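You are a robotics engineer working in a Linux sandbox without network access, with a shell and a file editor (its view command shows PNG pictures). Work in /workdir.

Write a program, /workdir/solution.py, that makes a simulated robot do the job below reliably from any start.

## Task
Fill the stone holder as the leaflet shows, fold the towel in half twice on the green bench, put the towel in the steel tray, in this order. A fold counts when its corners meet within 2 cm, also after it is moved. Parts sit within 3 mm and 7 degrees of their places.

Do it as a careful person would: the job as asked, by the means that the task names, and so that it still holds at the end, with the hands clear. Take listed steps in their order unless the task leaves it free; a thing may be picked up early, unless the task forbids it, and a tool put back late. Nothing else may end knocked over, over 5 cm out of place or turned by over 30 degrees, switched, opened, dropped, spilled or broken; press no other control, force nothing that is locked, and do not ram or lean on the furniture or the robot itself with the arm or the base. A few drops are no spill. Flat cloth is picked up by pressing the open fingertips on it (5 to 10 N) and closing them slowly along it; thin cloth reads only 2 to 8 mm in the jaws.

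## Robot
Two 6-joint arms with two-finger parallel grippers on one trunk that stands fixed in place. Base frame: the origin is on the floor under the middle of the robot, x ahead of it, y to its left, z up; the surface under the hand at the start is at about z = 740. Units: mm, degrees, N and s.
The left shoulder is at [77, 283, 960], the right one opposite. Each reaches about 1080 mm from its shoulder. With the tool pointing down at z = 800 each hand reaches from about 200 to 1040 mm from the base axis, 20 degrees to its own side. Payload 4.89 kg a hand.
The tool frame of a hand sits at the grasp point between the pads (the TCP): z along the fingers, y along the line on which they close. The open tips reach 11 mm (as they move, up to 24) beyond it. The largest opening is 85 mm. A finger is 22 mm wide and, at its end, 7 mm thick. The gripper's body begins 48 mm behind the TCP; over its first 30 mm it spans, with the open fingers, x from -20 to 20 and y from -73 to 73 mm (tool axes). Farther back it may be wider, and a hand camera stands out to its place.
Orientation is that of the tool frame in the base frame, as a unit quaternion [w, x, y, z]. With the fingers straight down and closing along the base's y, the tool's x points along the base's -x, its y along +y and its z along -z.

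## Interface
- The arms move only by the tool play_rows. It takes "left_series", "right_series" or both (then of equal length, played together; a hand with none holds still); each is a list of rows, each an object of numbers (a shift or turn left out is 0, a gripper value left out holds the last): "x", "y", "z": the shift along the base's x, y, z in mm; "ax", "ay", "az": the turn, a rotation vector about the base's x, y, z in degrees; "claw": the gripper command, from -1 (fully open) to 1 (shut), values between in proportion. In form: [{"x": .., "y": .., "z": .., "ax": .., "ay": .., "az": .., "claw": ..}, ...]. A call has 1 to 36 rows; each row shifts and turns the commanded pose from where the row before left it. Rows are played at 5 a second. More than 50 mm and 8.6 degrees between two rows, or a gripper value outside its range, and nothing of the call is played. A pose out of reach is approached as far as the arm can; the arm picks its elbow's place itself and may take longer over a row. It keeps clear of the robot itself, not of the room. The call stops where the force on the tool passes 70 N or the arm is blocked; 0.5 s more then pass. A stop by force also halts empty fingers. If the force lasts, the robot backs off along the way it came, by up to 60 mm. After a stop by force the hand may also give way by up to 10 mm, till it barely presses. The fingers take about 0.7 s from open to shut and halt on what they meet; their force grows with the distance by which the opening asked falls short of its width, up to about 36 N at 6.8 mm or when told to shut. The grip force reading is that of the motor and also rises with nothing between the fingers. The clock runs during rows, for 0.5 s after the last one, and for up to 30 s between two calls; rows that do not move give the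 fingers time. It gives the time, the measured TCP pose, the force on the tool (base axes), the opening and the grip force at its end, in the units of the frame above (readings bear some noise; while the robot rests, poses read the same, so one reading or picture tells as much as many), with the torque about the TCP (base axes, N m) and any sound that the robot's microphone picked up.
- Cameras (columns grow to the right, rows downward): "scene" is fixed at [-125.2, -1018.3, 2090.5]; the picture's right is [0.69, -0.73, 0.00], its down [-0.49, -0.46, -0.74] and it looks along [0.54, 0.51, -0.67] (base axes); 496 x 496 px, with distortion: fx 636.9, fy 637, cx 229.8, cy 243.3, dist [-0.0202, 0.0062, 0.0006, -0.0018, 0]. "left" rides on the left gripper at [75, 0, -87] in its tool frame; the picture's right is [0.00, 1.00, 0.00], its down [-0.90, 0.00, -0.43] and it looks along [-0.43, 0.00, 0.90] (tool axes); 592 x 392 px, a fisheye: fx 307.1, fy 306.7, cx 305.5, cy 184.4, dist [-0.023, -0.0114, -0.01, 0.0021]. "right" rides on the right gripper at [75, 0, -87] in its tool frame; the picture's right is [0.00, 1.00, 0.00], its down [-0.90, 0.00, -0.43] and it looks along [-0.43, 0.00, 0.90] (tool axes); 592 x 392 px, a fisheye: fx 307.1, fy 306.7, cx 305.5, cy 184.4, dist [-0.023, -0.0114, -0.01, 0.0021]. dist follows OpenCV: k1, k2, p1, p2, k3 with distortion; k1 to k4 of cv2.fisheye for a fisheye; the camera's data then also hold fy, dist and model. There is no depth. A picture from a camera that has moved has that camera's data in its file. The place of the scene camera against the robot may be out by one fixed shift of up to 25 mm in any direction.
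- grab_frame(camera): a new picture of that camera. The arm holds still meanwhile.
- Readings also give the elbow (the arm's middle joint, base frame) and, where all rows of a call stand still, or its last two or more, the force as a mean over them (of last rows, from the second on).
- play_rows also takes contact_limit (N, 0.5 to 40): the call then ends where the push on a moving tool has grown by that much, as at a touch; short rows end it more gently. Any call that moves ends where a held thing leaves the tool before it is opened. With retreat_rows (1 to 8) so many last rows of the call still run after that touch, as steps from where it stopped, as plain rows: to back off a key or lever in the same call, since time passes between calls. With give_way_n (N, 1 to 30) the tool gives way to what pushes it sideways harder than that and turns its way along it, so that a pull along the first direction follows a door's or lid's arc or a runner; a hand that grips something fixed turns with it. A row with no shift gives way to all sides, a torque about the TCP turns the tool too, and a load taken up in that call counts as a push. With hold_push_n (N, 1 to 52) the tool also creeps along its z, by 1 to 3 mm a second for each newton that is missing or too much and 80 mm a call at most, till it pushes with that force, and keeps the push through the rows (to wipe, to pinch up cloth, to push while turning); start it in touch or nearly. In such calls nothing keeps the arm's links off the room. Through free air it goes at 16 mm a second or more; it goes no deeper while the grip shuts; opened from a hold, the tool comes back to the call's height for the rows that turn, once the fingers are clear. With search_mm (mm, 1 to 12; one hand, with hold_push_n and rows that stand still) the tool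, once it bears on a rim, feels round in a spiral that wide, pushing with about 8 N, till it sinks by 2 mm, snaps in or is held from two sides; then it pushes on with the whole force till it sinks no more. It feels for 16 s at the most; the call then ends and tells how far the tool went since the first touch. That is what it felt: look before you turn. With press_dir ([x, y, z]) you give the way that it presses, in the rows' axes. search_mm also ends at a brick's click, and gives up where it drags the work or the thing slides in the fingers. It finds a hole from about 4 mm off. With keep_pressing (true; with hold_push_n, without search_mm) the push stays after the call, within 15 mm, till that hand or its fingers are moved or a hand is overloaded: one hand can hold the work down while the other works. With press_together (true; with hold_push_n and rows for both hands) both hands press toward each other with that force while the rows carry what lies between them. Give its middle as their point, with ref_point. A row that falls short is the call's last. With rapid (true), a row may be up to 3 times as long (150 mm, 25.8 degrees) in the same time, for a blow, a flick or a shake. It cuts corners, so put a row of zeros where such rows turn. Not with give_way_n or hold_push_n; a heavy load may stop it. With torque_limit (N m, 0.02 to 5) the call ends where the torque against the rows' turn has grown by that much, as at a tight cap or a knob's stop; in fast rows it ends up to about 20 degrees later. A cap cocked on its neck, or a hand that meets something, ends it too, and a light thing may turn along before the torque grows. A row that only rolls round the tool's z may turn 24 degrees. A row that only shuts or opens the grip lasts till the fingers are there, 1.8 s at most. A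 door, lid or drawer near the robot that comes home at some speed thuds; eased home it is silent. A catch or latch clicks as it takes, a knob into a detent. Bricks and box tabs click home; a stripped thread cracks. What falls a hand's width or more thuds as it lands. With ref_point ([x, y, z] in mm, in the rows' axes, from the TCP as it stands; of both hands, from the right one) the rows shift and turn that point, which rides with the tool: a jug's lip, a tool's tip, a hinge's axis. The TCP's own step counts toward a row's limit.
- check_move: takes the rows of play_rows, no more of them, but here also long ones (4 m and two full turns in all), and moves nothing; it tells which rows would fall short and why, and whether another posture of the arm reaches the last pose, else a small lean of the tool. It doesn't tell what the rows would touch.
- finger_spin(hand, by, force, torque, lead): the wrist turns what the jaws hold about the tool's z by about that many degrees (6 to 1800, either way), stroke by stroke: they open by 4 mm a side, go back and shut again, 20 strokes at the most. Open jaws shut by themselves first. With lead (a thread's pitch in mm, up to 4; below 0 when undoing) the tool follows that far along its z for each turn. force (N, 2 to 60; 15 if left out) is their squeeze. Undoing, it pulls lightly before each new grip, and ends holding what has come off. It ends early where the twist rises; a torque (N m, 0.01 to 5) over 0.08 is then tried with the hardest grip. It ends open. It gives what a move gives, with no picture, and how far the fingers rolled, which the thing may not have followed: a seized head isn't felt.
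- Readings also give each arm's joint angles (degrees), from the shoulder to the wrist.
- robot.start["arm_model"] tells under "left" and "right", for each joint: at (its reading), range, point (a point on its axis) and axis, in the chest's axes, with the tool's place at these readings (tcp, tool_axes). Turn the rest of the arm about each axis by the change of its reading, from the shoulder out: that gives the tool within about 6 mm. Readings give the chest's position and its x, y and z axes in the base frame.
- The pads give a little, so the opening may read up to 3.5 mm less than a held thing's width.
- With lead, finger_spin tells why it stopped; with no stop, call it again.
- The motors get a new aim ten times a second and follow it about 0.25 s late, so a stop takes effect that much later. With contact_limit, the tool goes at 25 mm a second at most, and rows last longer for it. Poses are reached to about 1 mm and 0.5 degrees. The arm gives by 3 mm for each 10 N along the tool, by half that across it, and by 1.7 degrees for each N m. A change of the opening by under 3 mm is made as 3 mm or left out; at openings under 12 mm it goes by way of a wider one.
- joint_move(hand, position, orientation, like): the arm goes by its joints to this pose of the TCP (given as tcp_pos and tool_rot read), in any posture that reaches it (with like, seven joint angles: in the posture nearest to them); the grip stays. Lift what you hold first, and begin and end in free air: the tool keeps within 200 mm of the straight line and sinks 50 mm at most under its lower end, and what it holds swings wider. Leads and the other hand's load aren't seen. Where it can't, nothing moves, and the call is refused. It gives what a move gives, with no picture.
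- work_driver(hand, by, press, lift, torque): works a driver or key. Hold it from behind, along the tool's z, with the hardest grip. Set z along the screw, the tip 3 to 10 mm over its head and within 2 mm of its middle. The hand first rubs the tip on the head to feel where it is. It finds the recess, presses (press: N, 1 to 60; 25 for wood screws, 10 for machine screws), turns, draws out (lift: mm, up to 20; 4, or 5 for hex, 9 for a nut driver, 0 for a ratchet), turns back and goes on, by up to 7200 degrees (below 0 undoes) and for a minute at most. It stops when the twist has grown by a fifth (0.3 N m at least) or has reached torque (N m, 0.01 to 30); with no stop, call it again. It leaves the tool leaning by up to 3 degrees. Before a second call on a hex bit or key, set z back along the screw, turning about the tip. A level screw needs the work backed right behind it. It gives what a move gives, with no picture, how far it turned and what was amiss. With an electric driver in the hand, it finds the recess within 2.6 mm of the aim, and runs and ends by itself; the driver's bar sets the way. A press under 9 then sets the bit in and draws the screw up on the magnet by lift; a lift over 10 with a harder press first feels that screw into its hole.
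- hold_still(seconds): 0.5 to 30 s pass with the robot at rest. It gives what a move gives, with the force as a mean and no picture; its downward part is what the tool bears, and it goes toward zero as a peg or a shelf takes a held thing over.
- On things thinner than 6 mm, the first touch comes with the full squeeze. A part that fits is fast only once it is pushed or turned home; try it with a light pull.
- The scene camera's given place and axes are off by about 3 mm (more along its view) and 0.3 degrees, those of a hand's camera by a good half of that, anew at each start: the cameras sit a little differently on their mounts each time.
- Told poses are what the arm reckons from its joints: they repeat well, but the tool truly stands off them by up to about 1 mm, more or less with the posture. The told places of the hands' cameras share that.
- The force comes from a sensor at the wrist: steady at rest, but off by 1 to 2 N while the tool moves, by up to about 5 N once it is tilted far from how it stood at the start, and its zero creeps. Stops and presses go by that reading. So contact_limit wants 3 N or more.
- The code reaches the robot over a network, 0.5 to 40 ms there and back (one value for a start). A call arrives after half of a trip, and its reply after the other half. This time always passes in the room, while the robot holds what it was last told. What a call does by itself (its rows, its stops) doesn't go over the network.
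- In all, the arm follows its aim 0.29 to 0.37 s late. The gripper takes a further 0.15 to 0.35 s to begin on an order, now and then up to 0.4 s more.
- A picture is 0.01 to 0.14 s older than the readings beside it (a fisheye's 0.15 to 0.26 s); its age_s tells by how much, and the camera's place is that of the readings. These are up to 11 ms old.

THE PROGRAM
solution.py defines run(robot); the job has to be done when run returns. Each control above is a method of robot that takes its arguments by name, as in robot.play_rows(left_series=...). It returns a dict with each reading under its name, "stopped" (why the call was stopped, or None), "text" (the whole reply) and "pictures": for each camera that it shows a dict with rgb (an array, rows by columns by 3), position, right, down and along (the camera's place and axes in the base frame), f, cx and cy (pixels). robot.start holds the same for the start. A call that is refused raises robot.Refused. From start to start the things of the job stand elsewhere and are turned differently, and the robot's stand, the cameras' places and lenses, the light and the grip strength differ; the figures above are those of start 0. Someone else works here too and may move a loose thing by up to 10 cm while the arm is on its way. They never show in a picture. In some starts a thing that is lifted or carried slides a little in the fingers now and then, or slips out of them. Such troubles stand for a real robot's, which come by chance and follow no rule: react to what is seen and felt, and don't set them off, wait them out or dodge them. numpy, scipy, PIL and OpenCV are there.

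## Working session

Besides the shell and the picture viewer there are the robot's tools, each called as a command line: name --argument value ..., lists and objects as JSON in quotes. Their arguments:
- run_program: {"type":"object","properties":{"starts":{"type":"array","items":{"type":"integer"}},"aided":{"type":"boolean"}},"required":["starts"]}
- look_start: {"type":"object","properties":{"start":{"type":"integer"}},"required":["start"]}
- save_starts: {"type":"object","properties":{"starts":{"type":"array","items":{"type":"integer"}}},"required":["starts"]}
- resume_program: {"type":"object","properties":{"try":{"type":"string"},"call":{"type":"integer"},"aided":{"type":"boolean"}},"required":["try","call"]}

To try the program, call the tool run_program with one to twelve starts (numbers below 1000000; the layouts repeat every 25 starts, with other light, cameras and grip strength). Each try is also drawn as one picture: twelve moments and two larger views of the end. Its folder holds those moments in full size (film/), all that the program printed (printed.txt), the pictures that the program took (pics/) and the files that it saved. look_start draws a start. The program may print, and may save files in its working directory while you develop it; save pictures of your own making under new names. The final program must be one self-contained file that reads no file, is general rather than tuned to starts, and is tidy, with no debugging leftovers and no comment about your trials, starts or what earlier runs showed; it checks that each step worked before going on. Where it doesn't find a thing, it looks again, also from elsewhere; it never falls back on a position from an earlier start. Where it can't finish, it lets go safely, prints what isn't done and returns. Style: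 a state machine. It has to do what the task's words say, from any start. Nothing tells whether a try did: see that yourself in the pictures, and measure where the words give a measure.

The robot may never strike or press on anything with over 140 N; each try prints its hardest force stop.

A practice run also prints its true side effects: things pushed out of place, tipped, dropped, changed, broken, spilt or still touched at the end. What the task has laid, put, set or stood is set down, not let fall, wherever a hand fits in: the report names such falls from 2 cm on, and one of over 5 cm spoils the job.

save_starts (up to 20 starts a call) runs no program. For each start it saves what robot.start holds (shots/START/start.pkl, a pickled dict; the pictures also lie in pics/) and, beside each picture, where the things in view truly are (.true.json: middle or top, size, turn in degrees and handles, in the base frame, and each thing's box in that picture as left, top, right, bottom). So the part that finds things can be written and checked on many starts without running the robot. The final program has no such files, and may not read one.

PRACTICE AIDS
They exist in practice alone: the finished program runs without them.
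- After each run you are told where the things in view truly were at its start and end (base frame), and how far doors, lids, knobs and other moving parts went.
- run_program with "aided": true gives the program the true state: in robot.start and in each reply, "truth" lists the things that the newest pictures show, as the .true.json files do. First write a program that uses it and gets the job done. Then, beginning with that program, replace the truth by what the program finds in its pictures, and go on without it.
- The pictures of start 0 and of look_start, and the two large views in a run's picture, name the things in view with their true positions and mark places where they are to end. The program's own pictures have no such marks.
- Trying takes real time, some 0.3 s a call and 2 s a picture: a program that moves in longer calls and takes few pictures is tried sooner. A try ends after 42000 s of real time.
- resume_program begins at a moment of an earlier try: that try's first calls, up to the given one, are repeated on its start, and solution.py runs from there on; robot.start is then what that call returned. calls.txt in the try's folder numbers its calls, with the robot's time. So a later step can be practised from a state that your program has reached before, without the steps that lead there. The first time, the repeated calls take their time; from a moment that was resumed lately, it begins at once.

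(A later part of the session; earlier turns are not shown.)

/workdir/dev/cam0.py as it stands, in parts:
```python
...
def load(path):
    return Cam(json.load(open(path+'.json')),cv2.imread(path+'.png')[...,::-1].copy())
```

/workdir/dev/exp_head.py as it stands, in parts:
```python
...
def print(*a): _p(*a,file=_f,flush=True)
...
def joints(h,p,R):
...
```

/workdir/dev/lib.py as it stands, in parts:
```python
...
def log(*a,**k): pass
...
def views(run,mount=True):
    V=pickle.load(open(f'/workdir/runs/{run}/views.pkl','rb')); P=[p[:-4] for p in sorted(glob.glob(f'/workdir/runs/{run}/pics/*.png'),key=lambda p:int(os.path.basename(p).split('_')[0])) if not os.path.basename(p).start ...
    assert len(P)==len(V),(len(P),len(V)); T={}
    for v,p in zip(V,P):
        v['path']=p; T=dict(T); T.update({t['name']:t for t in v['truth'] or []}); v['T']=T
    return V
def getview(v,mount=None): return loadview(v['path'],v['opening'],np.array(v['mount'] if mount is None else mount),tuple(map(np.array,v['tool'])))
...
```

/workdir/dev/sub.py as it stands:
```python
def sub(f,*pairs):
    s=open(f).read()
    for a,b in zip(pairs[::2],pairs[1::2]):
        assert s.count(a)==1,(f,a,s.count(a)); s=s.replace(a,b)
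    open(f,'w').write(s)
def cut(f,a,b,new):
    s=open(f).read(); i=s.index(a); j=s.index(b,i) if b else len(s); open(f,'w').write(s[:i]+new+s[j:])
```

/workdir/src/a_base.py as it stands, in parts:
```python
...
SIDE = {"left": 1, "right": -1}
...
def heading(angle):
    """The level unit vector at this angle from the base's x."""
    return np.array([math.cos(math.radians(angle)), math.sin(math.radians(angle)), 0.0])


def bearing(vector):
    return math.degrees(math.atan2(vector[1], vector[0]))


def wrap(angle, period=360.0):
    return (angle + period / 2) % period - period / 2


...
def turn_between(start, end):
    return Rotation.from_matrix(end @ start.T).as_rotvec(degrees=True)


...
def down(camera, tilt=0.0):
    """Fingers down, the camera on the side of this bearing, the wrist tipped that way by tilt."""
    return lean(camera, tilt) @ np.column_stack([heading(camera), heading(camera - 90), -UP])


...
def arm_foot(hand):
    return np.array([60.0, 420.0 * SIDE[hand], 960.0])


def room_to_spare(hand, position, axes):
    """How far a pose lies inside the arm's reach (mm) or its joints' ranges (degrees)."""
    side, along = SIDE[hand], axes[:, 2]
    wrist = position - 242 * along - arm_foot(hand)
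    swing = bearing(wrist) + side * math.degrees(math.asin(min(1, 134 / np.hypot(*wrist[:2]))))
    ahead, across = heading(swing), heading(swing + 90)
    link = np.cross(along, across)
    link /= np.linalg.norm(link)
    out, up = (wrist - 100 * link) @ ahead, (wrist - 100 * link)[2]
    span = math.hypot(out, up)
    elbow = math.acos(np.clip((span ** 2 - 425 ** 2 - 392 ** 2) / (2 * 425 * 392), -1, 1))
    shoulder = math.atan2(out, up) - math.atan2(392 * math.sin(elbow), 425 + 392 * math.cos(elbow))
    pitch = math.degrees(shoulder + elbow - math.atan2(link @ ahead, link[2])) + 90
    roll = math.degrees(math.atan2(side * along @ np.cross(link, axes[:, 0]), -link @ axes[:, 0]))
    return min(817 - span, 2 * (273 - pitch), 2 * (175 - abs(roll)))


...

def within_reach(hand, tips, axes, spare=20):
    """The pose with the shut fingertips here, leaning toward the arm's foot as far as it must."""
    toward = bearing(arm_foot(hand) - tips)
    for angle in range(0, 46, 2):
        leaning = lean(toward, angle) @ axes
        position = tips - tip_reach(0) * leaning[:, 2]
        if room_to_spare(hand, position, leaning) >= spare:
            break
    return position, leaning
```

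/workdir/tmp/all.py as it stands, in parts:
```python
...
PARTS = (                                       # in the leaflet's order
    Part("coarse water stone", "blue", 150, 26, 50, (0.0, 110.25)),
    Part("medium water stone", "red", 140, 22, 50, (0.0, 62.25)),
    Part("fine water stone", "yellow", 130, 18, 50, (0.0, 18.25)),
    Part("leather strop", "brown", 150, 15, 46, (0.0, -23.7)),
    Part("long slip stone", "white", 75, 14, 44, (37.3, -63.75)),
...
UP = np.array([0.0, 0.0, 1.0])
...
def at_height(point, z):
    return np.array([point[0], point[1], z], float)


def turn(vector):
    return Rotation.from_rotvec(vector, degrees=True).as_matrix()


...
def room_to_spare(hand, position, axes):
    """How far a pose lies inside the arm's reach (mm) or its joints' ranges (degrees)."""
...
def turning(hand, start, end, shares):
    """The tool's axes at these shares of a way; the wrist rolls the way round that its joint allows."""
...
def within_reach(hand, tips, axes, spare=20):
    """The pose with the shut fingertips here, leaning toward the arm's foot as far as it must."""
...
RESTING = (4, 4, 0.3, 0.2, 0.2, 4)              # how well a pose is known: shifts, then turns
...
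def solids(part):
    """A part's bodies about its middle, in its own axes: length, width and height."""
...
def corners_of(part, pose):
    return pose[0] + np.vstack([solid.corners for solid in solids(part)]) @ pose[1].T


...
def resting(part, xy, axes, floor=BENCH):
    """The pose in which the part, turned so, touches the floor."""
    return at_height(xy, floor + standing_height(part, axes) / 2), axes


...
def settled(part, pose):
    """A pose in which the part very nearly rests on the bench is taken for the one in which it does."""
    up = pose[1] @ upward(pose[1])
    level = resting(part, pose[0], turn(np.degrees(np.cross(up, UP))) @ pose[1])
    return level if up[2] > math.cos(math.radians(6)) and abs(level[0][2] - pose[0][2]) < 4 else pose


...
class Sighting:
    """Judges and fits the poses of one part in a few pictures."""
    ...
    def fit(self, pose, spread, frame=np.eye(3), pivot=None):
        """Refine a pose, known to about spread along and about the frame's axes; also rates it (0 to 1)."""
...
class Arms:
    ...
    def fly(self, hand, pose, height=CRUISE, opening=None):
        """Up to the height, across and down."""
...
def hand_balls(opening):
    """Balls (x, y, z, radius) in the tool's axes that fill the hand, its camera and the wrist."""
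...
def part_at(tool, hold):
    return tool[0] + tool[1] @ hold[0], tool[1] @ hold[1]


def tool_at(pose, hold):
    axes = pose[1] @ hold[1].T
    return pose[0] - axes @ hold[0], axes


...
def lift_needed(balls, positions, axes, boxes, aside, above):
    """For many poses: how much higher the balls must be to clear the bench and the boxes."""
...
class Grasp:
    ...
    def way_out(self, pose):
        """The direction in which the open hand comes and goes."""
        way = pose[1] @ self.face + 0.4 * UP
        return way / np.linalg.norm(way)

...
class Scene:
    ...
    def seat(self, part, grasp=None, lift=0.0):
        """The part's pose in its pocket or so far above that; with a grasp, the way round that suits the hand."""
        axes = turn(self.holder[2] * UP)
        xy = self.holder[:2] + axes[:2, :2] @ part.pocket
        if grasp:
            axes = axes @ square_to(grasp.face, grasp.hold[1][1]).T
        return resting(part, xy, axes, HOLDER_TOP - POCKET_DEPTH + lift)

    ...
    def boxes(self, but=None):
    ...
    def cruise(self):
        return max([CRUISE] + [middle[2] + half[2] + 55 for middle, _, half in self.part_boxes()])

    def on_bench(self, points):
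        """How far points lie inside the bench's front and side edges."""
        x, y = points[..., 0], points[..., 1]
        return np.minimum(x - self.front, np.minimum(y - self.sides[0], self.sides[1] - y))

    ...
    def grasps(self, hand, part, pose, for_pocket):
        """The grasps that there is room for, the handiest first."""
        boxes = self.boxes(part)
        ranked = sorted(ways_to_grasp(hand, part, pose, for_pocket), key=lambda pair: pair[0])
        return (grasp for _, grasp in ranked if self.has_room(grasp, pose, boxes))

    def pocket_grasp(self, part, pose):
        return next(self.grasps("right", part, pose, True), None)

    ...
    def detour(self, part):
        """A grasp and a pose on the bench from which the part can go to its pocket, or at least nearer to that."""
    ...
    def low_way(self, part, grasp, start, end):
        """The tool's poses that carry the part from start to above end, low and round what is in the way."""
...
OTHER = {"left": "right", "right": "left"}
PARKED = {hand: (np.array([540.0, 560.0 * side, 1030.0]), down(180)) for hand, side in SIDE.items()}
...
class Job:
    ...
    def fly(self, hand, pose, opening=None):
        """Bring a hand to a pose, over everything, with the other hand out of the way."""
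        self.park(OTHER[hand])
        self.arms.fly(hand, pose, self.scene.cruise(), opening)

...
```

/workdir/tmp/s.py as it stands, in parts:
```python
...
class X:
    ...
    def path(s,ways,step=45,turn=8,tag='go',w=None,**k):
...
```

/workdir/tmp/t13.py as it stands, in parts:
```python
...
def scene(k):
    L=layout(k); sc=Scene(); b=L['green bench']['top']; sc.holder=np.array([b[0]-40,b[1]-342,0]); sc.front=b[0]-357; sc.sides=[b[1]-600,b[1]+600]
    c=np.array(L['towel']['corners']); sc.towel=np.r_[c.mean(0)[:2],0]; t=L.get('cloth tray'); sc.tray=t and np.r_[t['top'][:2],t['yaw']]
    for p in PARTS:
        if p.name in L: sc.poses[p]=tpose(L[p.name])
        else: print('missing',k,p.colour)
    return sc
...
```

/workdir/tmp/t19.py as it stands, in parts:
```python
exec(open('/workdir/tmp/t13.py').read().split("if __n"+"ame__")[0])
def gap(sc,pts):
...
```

View /workdir/tmp/s.png

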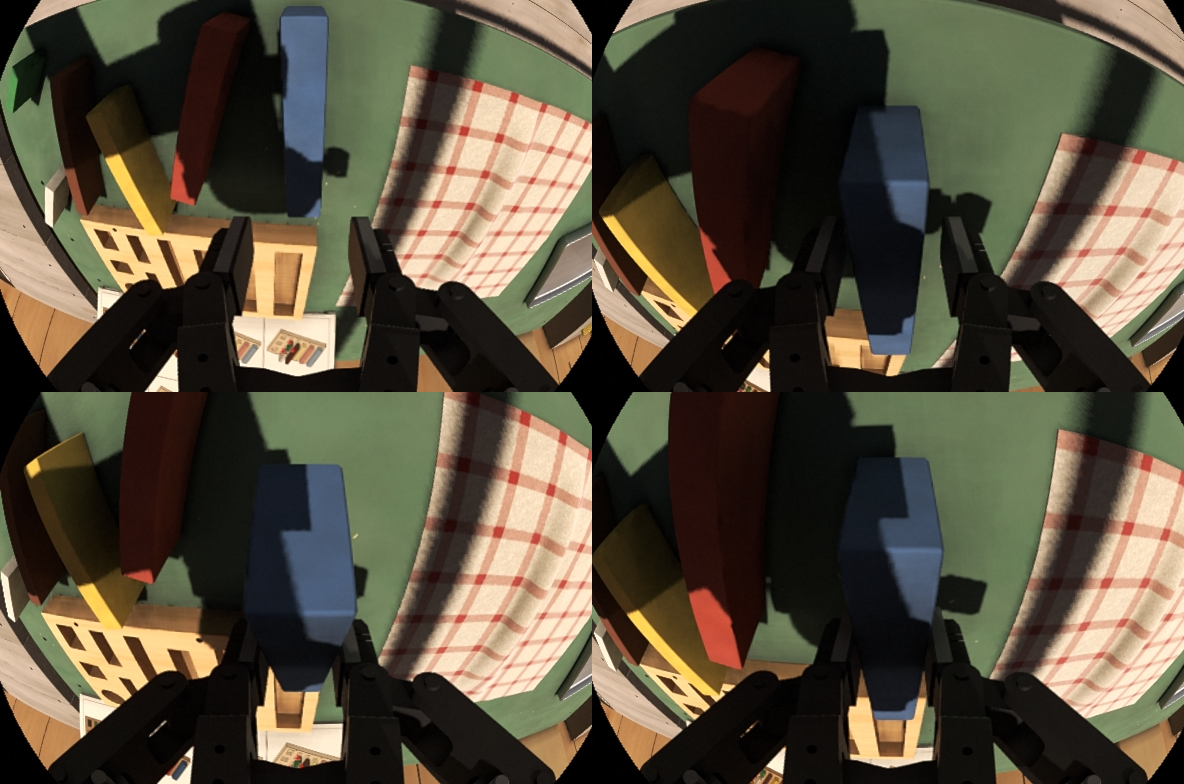

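```bash
cd /workdir; grep -n "def joints" -A32 dev/exp_head.py; python3 - <<'E'
import pickle
s=pickle.load(open('shots/6/start.pkl','rb'))
for j in s['arm_model']['right']['joints'] if isinstance(s['arm_model']['right'],dict) and 'joints' in s['arm_model']['right'] else s['arm_model']['right'].items(): print(j)
E
cat dev/exp_drag.py | head -60; cat dev/hooks.py
```

```text
68:def joints(h,p,R):
69-    s=1 if h=='left' else -1; z=R[:,2]
70-    W=np.asarray(p,float)-242*z-[60,420*s,960]
71-    phi=math.atan2(W[1],W[0])+s*math.asin(min(1,134/np.hypot(W[0],W[1])))
72-    u=np.array([math.cos(phi),math.sin(phi),0]); v=np.array([-u[1],u[0],0])
73-    a=np.cross(z,v); a/=np.linalg.norm(a); w=W-100*a; r=w@u
74-    q4=math.acos(np.clip((r*r+w[2]**2-425**2-392**2)/(2*425*392),-1,1))
75-    q2=math.atan2(r,w[2])-math.atan2(392*math.sin(q4),425+392*math.cos(q4))
76-    return np.degrees([-s*phi,q2,q4,q2+q4+math.pi/2-math.atan2(a@u,a[2]),math.pi/2+s*math.asin(z@v),math.atan2(-s*z@np.cross(-a,R[:,0]),-a@R[:,0])])
('at', [18.36, 11.58, 0.0, 96.09, 107.63, 90.0, 18.34])
('range', [[-170.0, 170.0], [-95.0, 112.0], [0.0, 0.0], [2.0, 164.0], [-66.0, 273.0], [-170.0, 170.0], [-175.0, 175.0]])
('point', [[60.0, -420.0, 0.0], [16.5, -289.0, 0.0], [16.5, -289.0, 0.0], [138.8, -386.5, 416.4], [493.3, -268.9, 297.4], [453.3, -148.3, 297.4], [548.1, -116.9, 197.3]])
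('axis', [[0.0, 0.0, 1.0], [-0.3149, 0.9491, 0.0], [0.0, 0.0, 0.0], [-0.3149, 0.9491, 0.0], [0.3149, -0.9491, 0.0], [-0.9491, -0.3149, 0.0006], [-0.0005, -0.0003, -1.0]])
('slides', [False, False, False, False, False, False, False])
('tcp', [548.1, -116.9, 55.3])
('tool_axes', [[-1.0, -0.0003, 0.0005], [-0.0003, 1.0, -0.0003], [-0.0005, -0.0003, -1.0]])
def setup(robot,cls):
    job=cls(robot); sc=job.scene; job.arms.truth=robot.start.get('truth'); k=KNOWN[min(KNOWN,key=lambda t:abs(t-robot.start['time']))]
    sc.holder,sc.towel,sc.tray=(np.array(k[n]) for n in('holder','towel','tray')); sc.front,sc.sides=k['front'],k['sides']
    for h in SIDE: job.arms.mount[h]=np.array(k[h])
    for p in PARTS: sc.poses[p]=sc.seat(p); job.seated.append(p)
    job.folds=k['folds']; job.corners=np.reshape(k['corners'],(4,2)); job.resume=getattr(job,k['state']); log('VARIANT',V); return job
class J(Job):
    def peek(self,spot):
        if V.get('peek'):
            self.arms.fly('right',within_reach('right',at_height(spot,800)+190*heading(V['peek']),down(V['peek'],35)),900); self.arms.look('right')
    def draw_in(self):
        scene,arms=self.scene,self.arms
        yaw, tray = scene.towel[2], at_height(scene.tray, 0)
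        course = yaw + CLOSED_CORNER; diagonal = course - scene.askew(course); ax=V['ax']; w=V['w']
        spot = at_height(self.corners[3], BENCH + 5) + V['p'] * heading(yaw - 90) + V['q'] * heading(yaw)
        out=heading(course+ax+90); out*=np.sign(out@heading(course)) or 1
        axes=lean(bearing(out),V.get('roll',0))@down(course+ax)
        self.press({'left':(spot,axes)},w,V.get('f',7)); log('before',true_towel(self))
        ws=list(np.linspace(w,V.get('last',0),2+int(w/8))[1:]); d=(w/len(ws))/2*V.get('still',0)
        arms.play({'left':[Arms.row(-d*out,opening=o) for o in ws]+[Arms.row()]*V.get('wait',3)},hold_push_n=V.get('f',7),press_dir=[0,0,-1])
        w0=arms.opening('left'); spot=at_height(arms.pose('left')[0]+24*arms.pose('left')[1][:,2],0)
        stations = [(spot + ahead * heading(course), height, course, 0) for ahead, height in ((20, 45), (70, 60))]
        stop=V.get('stop',98)
        stations += [(tray + ahead * heading(diagonal), height, diagonal, tilt) for ahead, height, tilt in ((-30, 60, 6), (stop-40, 48, 15), (stop, 18, 15))]
        way = [within_reach("left", at_height(xy, BENCH + 1 + height), lean(toward + 180, tilt) @ down(toward + ax)) for xy, height, toward, tilt in stations]
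        self.corners=None
        arms.follow({'left':way[:2]},step=15,swing=6); arms.look('left'); log('end',0,true_towel(self))
        arms.follow({'left':way[2:]},step=15,swing=6); log('reads',w0,arms.opening('left'))
        self.leave_cloth(V.get('open',26))
        self.look_from("left", at_height(scene.tray, 985) + (-70, -70, 0)); log('end',0,true_towel(self))
def run(robot): setup(robot,J).run()
import pickle as _pickle
_f=open('log.txt','w'); _V=[]; TAG=['']
def _s(a):
    if isinstance(a,dict): return ' '.join(f'{k}:{_s(v)}' for k,v in a.items())
    if isinstance(a,(list,tuple,np.ndarray)): return '['+' '.join(_s(v) for v in a)+']'
    if isinstance(a,(float,np.floating)): return f'{a:.2f}'.rstrip('0').rstrip('.')
    return str(a)
def log(*a): _f.write(' '.join(_s(v) for v in a)+'\n'); _f.flush()
def note_view(hand,tool,opening,truth,mount=None):
    _V.append(dict(hand=hand,tool=(tool[0].tolist(),tool[1].tolist()),opening=opening,truth=truth,tag=TAG[0],mount=None if mount is None else list(map(float,mount))))
    log('VIEW',len(_V)-1,hand,TAG[0]); _pickle.dump(_V,open('views.pkl','wb'))
def true_error(job,pose):
    for t in getattr(job.arms,'truth',None) or []:
        if t['name']==job.part.name: return ['TRUE-est',np.array(t['centre'])-pose[0],'tilt',t['tilt']]
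def true_towel(job):
    for t in getattr(job.arms,'truth',None) or []:
        if t['name']=='towel':
            C=np.array(t['own_corners'],float); return ['TRUE',C,'top',t['top_z'],'spread',max(np.linalg.norm(a-b) for a in C for b in C),'f1',np.linalg.norm(C[0]-C[3]),np.linalg.norm(C[1]-C[2]),'outline',np.array(t['corners'])[:,:2] if 'corners' in t else None]
```

```bash
cd /workdir; cat src/b2_fit.py | sed -n 1,140p; cat tmp/t13.py
```

```text
def drape(view, image, xy, z):
    """A one-channel image as it lies at height z on a grid of points, and where that is in sight."""
    pixels = view.project(np.dstack([xy, np.full(xy.shape[:2], z)]))
    return view.sample(image, pixels), view.sample(view.free.astype(np.float32), pixels) > 0.99


class Plan:
    """A level grid over a stretch of the bench, on which pictures are laid together."""

    CELL = 2.0

    def __init__(self, low, high):
        steps = [np.arange(a, b, self.CELL) for a, b in zip(low[:2], high[:2])]
        self.xy = np.stack(np.meshgrid(*steps, indexing="ij"), -1)

    def match(self, layer, stencil, radius, angles):
        """Where a stencil, given in a thing's own axes, fits best: score, x, y and turn."""
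        steps = np.arange(-(radius // self.CELL), radius // self.CELL + 1) * self.CELL
        x, y = np.meshgrid(steps, steps, indexing="ij")
        best = (-np.inf,)
        for angle in angles:
            c, s, _ = heading(angle)
            kernel = stencil(c * x + s * y, c * y - s * x).astype(np.float32)
            score = cv2.filter2D(layer.astype(np.float32), -1, kernel, borderType=cv2.BORDER_CONSTANT)
            cell = np.unravel_index(score.argmax(), score.shape)
            best = max(best, (float(score[cell]), *self.xy[cell], float(angle)))
        return best


def inside(u, v, length, width):
    """How far points lie inside a rectangle about the origin."""
    return np.minimum(length / 2 - np.abs(u), width / 2 - np.abs(v))


def line(start, end, spacing=5.0, margin=2.5):
    """Points along an edge, each with the edge's direction."""
    start, end = np.asarray(start, float), np.asarray(end, float)
    length = np.linalg.norm(end - start)
    way = (end - start) / length
    steps = np.linspace(margin, length - margin, max(3, round(length / spacing)))
    return np.stack([start + steps[:, None] * way, np.tile(way, (len(steps), 1))], 1)


def rectangle(length, width, z=0.0, **options):
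    corners = np.array([[-1, -1, 0], [1, -1, 0], [1, 1, 0], [-1, 1, 0]]) * [length / 2, width / 2, 0] + z * UP
    return np.vstack([line(corners[k - 1], corners[k], **options) for k in range(4)])


def circle(diameter, z=0.0, count=24):
    angles = np.arange(count) * 360 / count
    return np.array([[heading(a) * diameter / 2 + z * UP, heading(a + 90)] for a in angles])


def placed(edges, position, axes):
    return edges @ axes.T + [position, np.zeros(3)]


def snap(view, edges, reach, bright_left=False):
    """Seek each edge point's counterpart in the picture, up to reach pixels across the edge.

    Returns which points are in sight, which were found, their pixels and the edges' normals.
    """
    pixels = view.project(edges[:, 0])
    along = view.project(edges[:, 0] + edges[:, 1]) - pixels
    along /= np.linalg.norm(along, axis=1, keepdims=True) + 1e-9
    normal = along[:, ::-1] * [1, -1]
    steps = np.arange(-reach - 3, reach + 3.1, 0.5)
    across = pixels[:, None] + steps[:, None] * normal[:, None]
    profile = np.mean([view.sample(view.rgb, across + k * along[:, None]) for k in range(-2, 3)], 0)
    slope = 2 * gaussian_filter1d(profile, 1.6, axis=1, order=1)
    strength = slope[..., 0] if bright_left else np.linalg.norm(slope, axis=2)
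    level = gaussian_filter1d(profile.max(2), 4, axis=1) + 25
    peaks = (strength >= np.roll(strength, 1, 1)) & (strength > np.roll(strength, -1, 1)) & (np.abs(steps) <= reach)
    contrast = peaks * strength / level
    each = np.arange(len(edges))
    best = (np.minimum(contrast, 0.12) * (1 - 0.4 * np.abs(steps) / reach) + 0.05 * contrast).argmax(1)
    best = np.clip(best, 1, len(steps) - 2)
    before, at, after = (strength[each, best + k] for k in (-1, 0, 1))
    offset = steps[best] + 0.25 * (after - before) / np.maximum(2 * at - before - after, 1e-6)
    in_sight = (view.sample(view.free.astype(np.float32), across[:, [4, len(steps) // 2, -5]]) > 0.99).all(1)
    found = in_sight & (contrast[each, best] > 0.025)
    return in_sight, found, pixels + offset[:, None] * normal, normal


def fit_edges(views, model, guess, spread, reaches, bright_left=False):
    """Fit a model's parameters, known to about spread, to the edges in the pictures.

    model(view, parameters) gives the edges that the view shows: points and directions.
    Returns the parameters and, for each view, the misses in pixels of the points in sight.
    """
    guess, spread = np.array(guess, float), np.array(spread, float)
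    start = guess
    for reach in reaches:
        marks = [snap(view, model(view, start), reach, bright_left) for view in views]

        def misses(now, marks=marks):
            return [((view.project(model(view, now)[:, 0]) - pixels) * normal).sum(1)
                    for view, (_, _, pixels, normal) in zip(views, marks)]

        def cost(steps, scale=max(0.4, reach / 4)):
            miss = np.concatenate([m[mark[1]] for m, mark in zip(misses(guess + steps * spread), marks)])
            return np.r_[np.sign(miss) * np.sqrt(np.log1p((miss / scale) ** 2)), steps]

        start = guess + spread * least_squares(cost, (start - guess) / spread, max_nfev=12).x
    return start, [np.where(found, np.abs(miss), np.inf)[in_sight]
                   for miss, (in_sight, found, _, _) in zip(misses(start), marks)]


def agreement(misses, within=1.0):
    """The share of edge points that the pictures bear out."""
    misses = np.concatenate(misses)
    return np.sum(misses < within) / max(len(misses), 12)


# ---------------------------------------------------------------- the holder

def holder_face(u, v):
    """Which points, in the holder's axes, belong to its top face."""
    face = inside(u, v, *HOLDER_SIZE) > 0
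    for part in PARTS:
        a, b = u - part.pocket[0], v - part.pocket[1]
        depth = part.width / 2 - np.hypot(a, b) if part.round else inside(a, b, part.length, part.width)
        face &= depth < -POCKET_PLAY / 2
    return face


def holder_edges():
    """The rims of the top face, each running with the face on its left."""
    rims = [rectangle(*HOLDER_SIZE)]
    for part in PARTS:
        length, width = part.length + POCKET_PLAY, part.width + POCKET_PLAY
        rim = circle(width) if part.round else rectangle(length, width, spacing=4)
        rims.append(rim * [[1], [-1]] + [[*part.pocket, 0], [0, 0, 0]])
    return np.vstack(rims)


def relief(image):
    return cv2.GaussianBlur(image, (0, 0), 0.8) - cv2.GaussianBlur(image, (0, 0), 3)


exec(open('/workdir/dev/lib.py').read())
def scene(k):
    L=layout(k); sc=Scene(); b=L['green bench']['top']; sc.holder=np.array([b[0]-40,b[1]-342,0]); sc.front=b[0]-357; sc.sides=[b[1]-600,b[1]+600]
    c=np.array(L['towel']['corners']); sc.towel=np.r_[c.mean(0)[:2],0]; t=L.get('cloth tray'); sc.tray=t and np.r_[t['top'][:2],t['yaw']]
    for p in PARTS:
        if p.name in L: sc.poses[p]=tpose(L[p.name])
        else: print('missing',k,p.colour)
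    return sc
def doit(sc,p):
    out=''
    for n in range(5):
        g,tg=sc.pocket_grasp(p,sc.poses[p]),None
        if g is None: g,tg=sc.detour(p)
        goal=tg or sc.seat(p,g,20); start=tool_at(sc.poses[p],g.hold); way=sc.low_way(p,g,start,tool_at(goal,g.hold))
        hi=max(corners_of(p,part_at(w,g.hold))[:,2].min() for w in way)-740
        out+=f"{g.hand[0]}{'' if g.opening-g.width>10 else 'n'}{len(way)}^{hi:.0f} "
        if tg is None: sc.poses[p]=sc.seat(p); return out
        sc.poses[p]=tg
    return out+'STUCK'
if __name__=='__main__':
  for k in range(int(sys.argv[1]),25,2):
    sc=scene(k); t0=time.time(); o=[]
    for p in PARTS:
        if p not in sc.poses: continue
        try: o.append(doit(sc,p))
        except Trouble as e: o.append(str(e)); sc.poses[p]=sc.seat(p)
    print(k,'|'.join(o),round(time.time()-t0),flush=True)
```

```bash
cd /workdir; export OMP_NUM_THREADS=1; cat > tmp/t30.py <<'E'
exec(open('/workdir/dev/lib.py').read())
P={p.colour:p for p in PARTS}
def work(run):
    V=views(run); L=open(f'/workdir/runs/{run}/log.txt').read().split('\n'); out=[]
    poses={}
    import re
    noted={}
    k=-1
    for line in L:
        if line.startswith('noted') and '[' in line:
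            n=[float(x) for x in re.findall(r'-?\d+\.?\d*',line.split(' ',2)[2])]
            noted[line.split()[1]]=n
        if line.startswith('VIEW'):
            k=int(line.split()[1])
            if V[k]['tag'].startswith('grip'):
                c=V[k]['tag'].split()[1]; p=P[c]; n=noted[c]
                if abs(n[5])<0.99: continue
                pose=(np.array(n[:3]),turn(UP*n[6]))
                a,b=getview(V[k-1]),getview(V[k])
                pose,r0=Sighting(p,[a]).fit(pose,RESTING); pose=settled(p,pose)
                if r0<0.45: continue
                pose2,r=Sighting(p,[a,b]).fit(pose,RESTING)
                S=Sighting(p,[b]); tight=(0.3,)*3+(0.2,)*3
                r1=S.fit(pose2,tight)[1]
                way=pose2[1][:,0]*np.sign(pose2[1][0,0])
                res=[]
                for d in (0,-40,-20,-10,10,20,40):
                    wrong=(pose2[0]+d*way,pose2[1])
                    q,rr=S.fit(wrong,(25,4,.3,.2,.2,4),wrong[1])
                    res.append((S.fit(wrong,tight)[1],rr,(q[0]-pose2[0])@way))
                out.append((run,k,c,r0,r,r1,res))
    return out
if __name__=='__main__':
    from multiprocessing import Pool
    R=sum(Pool(2).map(work,[os.path.basename(r) for r in sorted(glob.glob('/workdir/runs/04[56]_*'))]),[])
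    pickle.dump(R,open('/workdir/tmp/t30.pkl','wb'))
E
time timeout 570 python3 tmp/t30.py 2>&1 | tail -5
cat > tmp/t30b.py <<'E'
import pickle,numpy as np
np.set_printoptions(precision=2,suppress=True,linewidth=200)
R=pickle.load(open('/workdir/tmp/t30.pkl','rb'))
for c in 'blue red yellow brown white green black pink orange'.split():
    r=[x for x in R if x[2]==c and not (x[0]=='046_start406' and x[1]==19)]
    A=np.array([x[3:6] for x in r]); B=np.array([x[6] for x in r])
    print(c,len(r),'min r0,r,r1',A.min(0),'med',np.median(A,0),'wrong tight max',B[:,1:,0].max(0),'wide |err| max',np.abs(B[:,:,2]).max(0).round(0))
print([x for x in R if x[0]=='046_start406' and x[1]==19])
E
python3 tmp/t30b.py
```

```text
blue 18 min r0,r,r1 [0.83 0.77 0.78] med [0.91 0.86 0.84] wrong tight max [0.77 0.82 0.73 0.69 0.66 0.64] wide |err| max [ 0. 42. 39. 10.  9. 20. 38.]
red 17 min r0,r,r1 [0.86 0.82 0.76] med [0.95 0.88 0.87] wrong tight max [0.77 0.72 0.69 0.65 0.69 0.62] wide |err| max [1. 0. 1. 0. 0. 0. 0.]
yellow 17 min r0,r,r1 [0.93 0.8  0.77] med [0.99 0.87 0.83] wrong tight max [0.74 0.65 0.73 0.67 0.67 0.6 ] wide |err| max [0. 0. 0. 0. 4. 0. 0.]
brown 17 min r0,r,r1 [0.78 0.69 0.66] med [0.92 0.84 0.87] wrong tight max [0.86 0.87 0.79 0.73 0.75 0.7 ] wide |err| max [ 1. 33. 21. 10.  4. 14. 28.]
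white 17 min r0,r,r1 [0.86 0.76 0.66] med [1.   0.89 0.82] wrong tight max [0.35 0.58 0.66 0.7  0.52 0.45] wide |err| max [1. 1. 2. 1. 3. 3. 1.]
green 17 min r0,r,r1 [0.82 0.71 0.69] med [0.9  0.81 0.82] wrong tight max [0.29 0.56 0.67 0.64 0.56 0.46] wide |err| max [3. 3. 3. 2. 9. 3. 4.]
black 18 min r0,r,r1 [0.62 0.66 0.75] med [0.84 0.82 0.85] wrong tight max [0.27 0.51 0.67 0.67 0.59 0.48] wide |err| max [ 1. 39. 20. 10. 11. 20. 37.]
pink 22 min r0,r,r1 [0.52 0.48 0.46] med [0.77 0.7  0.7 ] wrong tight max [0.09 0.37 0.63 0.38 0.37 0.19] wide |err| max [3. 3. 3. 5. 3. 1. 3.]
orange 18 min r0,r,r1 [0.78 0.78 0.77] med [0.89 0.83 0.81] wrong tight max [0.08 0.33 0.37 0.4  0.38 0.27] wide |err| max [ 1.  0.  1.  0.  1.  1. 41.]
[('046_start406', 19, 'blue', np.float64(0.9102564102564102), np.float64(0.48), np.float64(0.3625002478036165), [(np.float64(0.3363647757135603), np.float64(0.8947368421052632), np.float64(30.203732323821907)), (np.float64(0.45361737824586146), np.float64(0.8947368421052632), np.float64(30.247989079950447)), (np.float64(0.33247570543964644), np.float64(0.8771929824561403), np.float64(30.38259147178501)), (np.float64(0.37224746178156676), np.float64(0.8771929824561403), np.float64(30.338204741181677)), (np.float64(0.5), np.float64(0.8947368421052632), np.float64(30.26985619191927)), (np.float64(0.6666666666666666), np.float64(0.8771929824561403), np.float64(30.34264175806953)), (np.float64(0.5740740740740741), np.float64(0.8947368421052632), np.float64(30.232903420325204))])]
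real	2m56.479s
user	5m28.306s
sys	0m1.040s
```

```bash
cd /workdir; cat >> tmp/t30b.py <<'E'
print()
for x in R:
    B=np.array(x[6])
    if (np.abs(B[:,2])>5).any() and not (x[0]=='046_start406' and x[1]==19): print(x[0],x[1],x[2],'tight',B[:,0],'err',B[:,2].round(0))
E
python3 tmp/t30b.py | tail -n +12
```

```text
045_start303 43 black tight [0.8  0.12 0.16 0.32 0.31 0.38 0.13] err [  0. -39. -20.  -1.  11.  20.  37.]
045_start308 19 blue tight [0.85 0.72 0.82 0.73 0.68 0.66 0.51] err [  0. -42. -24. -10.   9.  20.  38.]
045_start324 19 blue tight [0.81 0.75 0.71 0.64 0.61 0.58 0.64] err [  0. -39. -39.   0.   0.   0.   0.]
046_start400 50 pink tight [0.62 0.03 0.11 0.3  0.33 0.09 0.03] err [-0.  0.  0. -5.  0.  0. -0.]
046_start400 59 orange tight [0.85 0.   0.14 0.2  0.24 0.21 0.  ] err [ 0. -0. -0. -0.  0. -0. 41.]
046_start412 39 green tight [0.74 0.07 0.31 0.49 0.64 0.44 0.46] err [ 2.  1.  1. -0.  9.  1. -0.]
046_start412 43 black tight [0.71 0.06 0.45 0.56 0.64 0.59 0.  ] err [ -0.  -0. -20. -10.  10.  20.  -0.]
046_start414 31 brown tight [0.66 0.75 0.76 0.57 0.59 0.47 0.55] err [ -0. -33.  -0.  -0.  -0.  -0.  -0.]
046_start414 43 black tight [0.73 0.   0.44 0.66 0.44 0.4  0.  ] err [ 0.  0.  0. -9.  0.  0.  0.]
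046_start415 19 blue tight [0.91 0.74 0.79 0.63 0.58 0.56 0.55] err [ -0.  -0. -23.  -0.  -0.  -0.   0.]
046_start415 31 brown tight [0.69 0.86 0.81 0.75 0.7  0.65 0.7 ] err [ -0. -33. -21. -10.  -0.  -0.  -0.]
046_start415 46 black tight [0.78 0.   0.32 0.47 0.42 0.4  0.  ] err [0. 1. 0. 0. 9. 1. 0.]
046_start417 19 blue tight [0.78 0.74 0.79 0.71 0.61 0.53 0.51] err [  0. -38. -12.  -9.   0.   0.   0.]
046_start423 31 brown tight [0.76 0.7  0.73 0.6  0.63 0.61 0.55] err [ 0. -0.  0.  0.  4. 14. 28.]
```

```bash
cd /workdir; export OMP_NUM_THREADS=1; cat > tmp/t31.py <<'E'
exec(open('/workdir/tmp/t13.py').read().split("if __name__")[0])
src=open('/workdir/dev/exp_head.py').read(); exec(src[src.index('def joints'):].split('\ndef ')[0].split('\nclass ')[0])
sc=scene(6); p=PARTS[0]
sc.poses[p]=(np.array([768.8-1.2,-64.8,753]),np.array([[1,0,0],[0,0,-1],[0,1,0.]]))
g,tg=sc.detour(p); print(g.hand,g.opening,g.face,tg)
t=tool_at(tg,g.hold); start=(t[0]+100*g.way_out(tg),t[1]); print(start[0],start[1][:,2],joints('right',*start))
sc.poses[p]=tg
for g2 in itertools.islice(sc.grasps('right',p,tg,True),6):
    t=tool_at(tg,g2.hold); end=(t[0]+100*g2.way_out(tg),t[1]); print('cand',end[0],end[1][:,2],end[1][:,0],joints('right',*end),room_to_spare('right',*end))
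g2=sc.pocket_grasp(p,tg); t=tool_at(tg,g2.hold); end=(t[0]+100*g2.way_out(tg),t[1])
sh=np.linspace(0,1,7); rise,drop=(at_height(e[0],max(e[0][2],sc.cruise())) for e in (start,end))
for pos,ax in zip(rise+sh[:,None]*(drop-rise),turning('right',start,end,sh)): print(pos,ax[:,2],joints('right',pos,ax),room_to_spare('right',pos,ax))
V=views('046_start406')
E
python3 tmp/t31.py
```

```text
right 66.0 [0. 1. 0.] (array([758., -97., 815.]), array([[ 0.  , -0.5 , -0.87],
       [ 0.  , -0.87,  0.5 ],
       [-1.  ,  0.  ,  0.  ]]))
[ 702.98 -192.3   858.56] [ 0.45  0.78 -0.42] [-10.47  43.64 114.96 194.25  31.34 130.01]
cand [657.35 -38.89 858.53] [ 0.78 -0.45 -0.42] [ 0.37 -0.21  0.91] [  38.18   51.15   95.69  185.4   147.28 -133.46] 83.08191466277958
cand [657.35 -38.89 858.53] [ 0.78 -0.45 -0.42] [ 0.37 -0.21  0.91] [  38.18   51.15   95.69  185.4   147.28 -133.46] 83.08191466277958
cand [657.35 -38.89 838.53] [ 0.78 -0.45 -0.42] [ 0.37 -0.21  0.91] [  38.18   53.44   95.19  187.2   147.28 -133.46] 83.08191466277958
cand [657.35 -38.89 878.53] [ 0.78 -0.45 -0.42] [ 0.37 -0.21  0.91] [  38.18   48.9    96.04  183.51  147.28 -133.46] 83.08191466277958
cand [657.35 -38.89 838.53] [ 0.78 -0.45 -0.42] [ 0.37 -0.21  0.91] [  38.18   53.44   95.19  187.2   147.28 -133.46] 83.08191466277958
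cand [657.35 -38.89 878.53] [ 0.78 -0.45 -0.42] [ 0.37 -0.21  0.91] [  38.18   48.9    96.04  183.51  147.28 -133.46] 83.08191466277958
[ 702.98 -192.3   945.  ] [ 0.45  0.78 -0.42] [-10.47  32.14 115.43 183.21  31.34 130.01] 89.97164115906452
[ 695.37 -166.73  945.  ] [-0.23  0.88 -0.42] [-7.72 37.45 80.94 78.75 33.28 45.27] 195.08483729003842
[ 687.77 -141.17  945.  ] [-0.78  0.45 -0.42] [ 2.45 64.6  26.5  30.02 60.9  15.04] 21.71392487214098
[ 680.17 -115.6   945.  ] [-0.88 -0.23 -0.42] [14.97 78.24  0.   13.24 90.03 -0.01] -56.129000047731324
[672.56 -90.03 945.  ] [-0.45 -0.78 -0.42] [ 27.09  78.13   0.    17.18 119.5  -15.3 ] -32.3539399977052
[664.96 -64.46 945.  ] [ 0.23 -0.88 -0.42] [ 36.21  50.19  58.18  70.57 147.66 -47.44] 102.89532580844184
[657.35 -38.89 945.  ] [ 0.78 -0.45 -0.42] [  38.18   41.84   96.24  176.64  147.28 -133.46] 83.08191466277958
```

```bash
cd /workdir; export OMP_NUM_THREADS=1; cp -r src tmp/src_046; python3 - <<'E'
exec(open('dev/sub.py').read())
cut('src/a_base.py','def room_to_spare','def within_reach','''def posture(hand, position, axes):
    """The arm at a pose: its bearing, how far it is stretched, and the wrist's pitch and roll."""
    side, along = SIDE[hand], axes[:, 2]
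    wrist = position - 242 * along - arm_foot(hand)
    swing = bearing(wrist) + side * math.degrees(math.asin(min(1, 134 / np.hypot(*wrist[:2]))))
    ahead, across = heading(swing), heading(swing + 90)
    link = np.cross(along, across)
    link /= np.linalg.norm(link)
    out, up = (wrist - 100 * link) @ ahead, (wrist - 100 * link)[2]
    span = math.hypot(out, up)
    elbow = math.acos(np.clip((span ** 2 - 425 ** 2 - 392 ** 2) / (2 * 425 * 392), -1, 1))
    shoulder = math.atan2(out, up) - math.atan2(392 * math.sin(elbow), 425 + 392 * math.cos(elbow))
    pitch = math.degrees(shoulder + elbow - math.atan2(link @ ahead, link[2])) + 90
    roll = math.degrees(math.atan2(along @ np.cross(link, axes[:, 0]), -link @ axes[:, 0]))
    return swing, span, pitch, roll


def room_to_spare(hand, position, axes):
    """How far a pose lies inside the arm's reach (mm) or its joints' ranges (degrees)."""
    _, span, pitch, roll = posture(hand, position, axes)
    return min(817 - span, 2 * (273 - pitch), 2 * (175 - abs(roll)))


def turning(hand, start, end, shares):
    """The tool's axes at these shares of a way: it leans the short way, and rolls the way that its joint allows."""
    def lean_and_facing(position, axes):
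        tipping = turn_between(np.eye(3), Rotation.align_vectors([axes[:, 2]], [-UP])[0].as_matrix())
        swing, _, _, roll = posture(hand, position, axes)
        return np.r_[tipping, swing + roll + wrap(bearing(-turn(-tipping) @ axes[:, 0]) - swing - roll)]

    shares = np.asarray(shares)[:, None]
    between = (1 - shares) * lean_and_facing(*start) + shares * lean_and_facing(*end)
    return turn(between[:, :3]) @ turn(between[:, 3:] * UP) @ down(180)


''')
E
cat dev/sub.py; sed -n '/^def turning/,/^def within/p' src/a_base.py; grep -n "turning(" src/*.py; python3 tmp/t31.py | tail -7; python3 - <<'E'
exec(open('/workdir/dev/lib.py').read())
for h in SIDE:
  for c in (180,150,230,20,-20): print(h,c,np.round(posture(h,np.array([700,0,900.]),down(c)),1), np.abs(turning(h,(np.array([700,0,900.]),down(c,30)),(np.array([700,0,900.]),down(c,10)),[0,1])-[down(c,30),down(c,10)]).max().round(6))
E
```

```text
def sub(f,*pairs):
    s=open(f).read()
    for a,b in zip(pairs[::2],pairs[1::2]):
        assert s.count(a)==1,(f,a,s.count(a)); s=s.replace(a,b)
    open(f,'w').write(s)
def cut(f,a,b,new):
    s=open(f).read(); i=s.index(a); j=s.index(b,i) if b else len(s); open(f,'w').write(s[:i]+new+s[j:])
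def turning(hand, start, end, shares):
    """The tool's axes at these shares of a way: it leans the short way, and rolls the way that its joint allows."""
    def lean_and_facing(position, axes):
        tipping = turn_between(np.eye(3), Rotation.align_vectors([axes[:, 2]], [-UP])[0].as_matrix())
        swing, _, _, roll = posture(hand, position, axes)
        return np.r_[tipping, swing + roll + wrap(bearing(-turn(-tipping) @ axes[:, 0]) - swing - roll)]

    shares = np.asarray(shares)[:, None]
    between = (1 - shares) * lean_and_facing(*start) + shares * lean_and_facing(*end)
    return turn(between[:, :3]) @ turn(between[:, 3:] * UP) @ down(180)


def within_reach(hand, tips, axes, spare=20):
src/a_base.py:154:def turning(hand, start, end, shares):
src/c_arms.py:72:        across = zip(rise + shares[:, None] * (drop - rise), turning(hand, start, pose, shares))
src/d1_scene.py:217:        swing = 4 * np.linalg.norm(turn_between(start[1], turning(grasp.hand, start, end, [0.25])[0]))
src/d1_scene.py:223:            axes = turning(grasp.hand, start, end, np.r_[first, np.ones(len(second))])
[ 702.98 -192.3   945.  ] [ 0.45  0.78 -0.42] [-10.47  32.14 115.43 183.21  31.34 130.01] 89.97164115906457
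[ 695.37 -166.73  945.  ] [ 0.54  0.62 -0.57] [ -3.44  27.48 117.32 186.29  49.57  87.44] 173.41308703740913
[ 687.77 -141.17  945.  ] [ 0.62  0.41 -0.66] [  5.33  25.1  117.14 187.1   69.36  43.93] 171.80150299141206
[ 680.17 -115.6   945.  ] [ 0.69  0.19 -0.7 ] [ 14.95  25.66 114.68 186.3   89.96  -0.04] 173.40231404420535
[672.56 -90.03 945.  ] [ 0.75 -0.04 -0.66] [ 24.19  29.07 110.1  184.16 110.3  -44.29] 177.67090895973786
[664.96 -64.46 945.  ] [ 0.78 -0.26 -0.57] [ 32.08  34.73 103.79 180.86 129.52 -88.77] 172.46740294582116
[657.35 -38.89 945.  ] [ 0.78 -0.45 -0.42] [  38.18   41.84   96.24  176.64  147.28 -133.46] 83.0819146627797
left 180 [-23.2 678.6 109.9  23.2] 0.0
left 150 [-23.2 678.6 109.9  -6.8] 0.0
left 230 [-23.2 678.6 109.9  73.2] 0.0
left 20 [ -23.2  678.6  109.9 -136.8] 0.0
left -20 [ -23.2  678.6  109.9 -176.8] 0.0
right 180 [ 23.2 678.6 109.9 -23.2] 0.0
right 150 [ 23.2 678.6 109.9 -53.2] 0.0
right 230 [ 23.2 678.6 109.9  26.8] 0.0
right 20 [ 23.2 678.6 109.9 176.8] 0.0
right -20 [ 23.2 678.6 109.9 136.8] 0.0
```

```bash
cd /workdir; export OMP_NUM_THREADS=1; cat > tmp/t32.py <<'E'
exec(open('/workdir/tmp/t13.py').read().split("if __name__")[0])
src=open('/workdir/dev/exp_head.py').read(); exec(src[src.index('def joints'):].split('\ndef ')[0].split('\nclass ')[0])
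class Rec(Arms):
    def __init__(s): s.aim=dict(PARKED); s.trail=[]
    def play(s,rows,**o):
        for h,some in rows.items():
            p,a=s.aim[h]
            for r in some: p=p+[r[k] for k in 'xyz']; a=turn([r[k] for k in('ax','ay','az')])@a; s.trail.append((p,a))
            s.aim[h]=p,a
def check(sc,h,trail,opening,but=None):
    m=min(room_to_spare(h,*t) for t in trail); J=np.array([joints(h,*t) for t in trail])
    lift=lift_needed(hand_balls(opening),[t[0] for t in trail],[t[1] for t in trail],sc.boxes(but),0,0).max()
    bad=''
    if m<3: bad+=f' reach{m:.0f}'
    if J[:,4].min()<15 or J[:,4].max()>165: bad+=f' w2[{J[:,4].min():.0f},{J[:,4].max():.0f}]'
    if J[:,2].max()>160 or J[:,1].max()>108: bad+=' elbow'
    if lift>0: bad+=f' hit{lift:.0f}'
    if len(J)>1 and np.abs(np.diff(J,axis=0)).max()>30: bad+=' jump'
    return bad
def chain(sc,p):
    A=Rec(); out=''; h='left' if sc.poses[p][0][1]>sc.holder[1]+340 else 'right'
    A.aim[h]=within_reach(h,at_height(sc.poses[p][0],965)+[30,0,0],down(180))
    for n in range(5):
        g,tg=sc.pocket_grasp(p,sc.poses[p]),None
        if g is None: g,tg=sc.detour(p)
        h=g.hand; start=tool_at(sc.poses[p],g.hold)
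        o=OTHER[h]; A.trail=[]
        if np.linalg.norm(A.aim[o][0]-PARKED[o][0])>5: A.fly(o,PARKED[o],sc.cruise()); b=check(sc,o,A.trail,60); out+=b and ' PARK'+b
        A.trail=[]; A.fly(h,(start[0]+100*g.way_out(sc.poses[p]),start[1]),sc.cruise()); b=check(sc,h,A.trail,g.opening); out+=b and ' FLY'+b
        goal=tg or sc.seat(p,g,20); way=sc.low_way(p,g,start,tool_at(goal,g.hold))
        b=check(sc,h,way,g.width,p); out+=b and ' CARRY'+b
        hi=max(corners_of(p,part_at(w,g.hold))[:,2].min() for w in way)-740
        out+=f" {h[0]}^{hi:.0f}"
        if tg is None: return out
        sc.poses[p]=tg; t=tool_at(tg,g.hold); A.aim[h]=t[0]+100*g.way_out(tg),t[1]
    return out+' STUCK'
def one(seed):
    rng=np.random.default_rng(seed); k=seed%25; sc=scene(k); i=rng.integers(9); p=PARTS[i]
    if any(q not in sc.poses for q in PARTS): return None
    for q in PARTS[:i]: sc.poses[q]=sc.seat(q)
    a=sc.poses[p][0]; b=sc.seat(p)[0]
    for _ in range(200):
        xy=a+rng.uniform(0,1)*(b-a)+rng.normal(0,25,3)
        rest=turn([90,0,0]) if p.length>60 or p.round else turn([[90,0,0],[0,90,0]][rng.integers(2)])
        yaw=rng.uniform(0,360) if p.length<60 else bearing(sc.poses[p][1][:,0])*rng.uniform(0,1)*0+rng.normal(0,25)
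        pose=resting(p,xy,turn(yaw*UP)@rest)
        rims=np.pad(np.vstack([s.middles for s in solids(p)]),((0,0),(0,1)))
        if sc.on_bench(corners_of(p,pose)).min()>0 and lift_needed(rims,*pose,sc.boxes(p),1,-5)[0]<=0: break
    else: return None
    sc.poses[p]=pose; t0=time.time()
    try: r=chain(sc,p)
    except Trouble as e: r=' TROUBLE '+str(e)
    return seed,p.colour,r,round(time.time()-t0)
if __name__=='__main__':
    from multiprocessing import Pool
    with open('/workdir/tmp/t32.txt','w') as f:
        for r in Pool(2).imap_unordered(one,range(int(sys.argv[1]),int(sys.argv[2]))):
            if r: print(*r,file=f,flush=True)
E
time timeout 560 python3 tmp/t32.py 0 150 2>&1 | grep -v missing | tail -3; wc -l tmp/t32.txt; grep -E "FLY|CARRY|PARK|STUCK|TROUBLE" tmp/t32.txt
```

```text
150 tmp/t32.txt
13 orange  r^29 r^14 r^14 r^14 r^14 STUCK 54
15 orange  r^29 r^14 r^14 r^14 r^14 STUCK 54
18 orange  r^29 r^14 r^14 r^14 r^14 STUCK 54
30 blue  TROUBLE there is no room to take the coarse water stone 0
20 orange  l^29 r^14 r^14 r^14 r^14 STUCK 62
61 brown  r^19 FLY reach2 r^42 0
121 yellow  TROUBLE there is no room to take the fine water stone 0
144 yellow  r^63 FLY reach2 r^72 0
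149 yellow  TROUBLE there is no room to take the fine water stone 0
real	2m9.823s
user	4m17.176s
sys	0m0.267s
```

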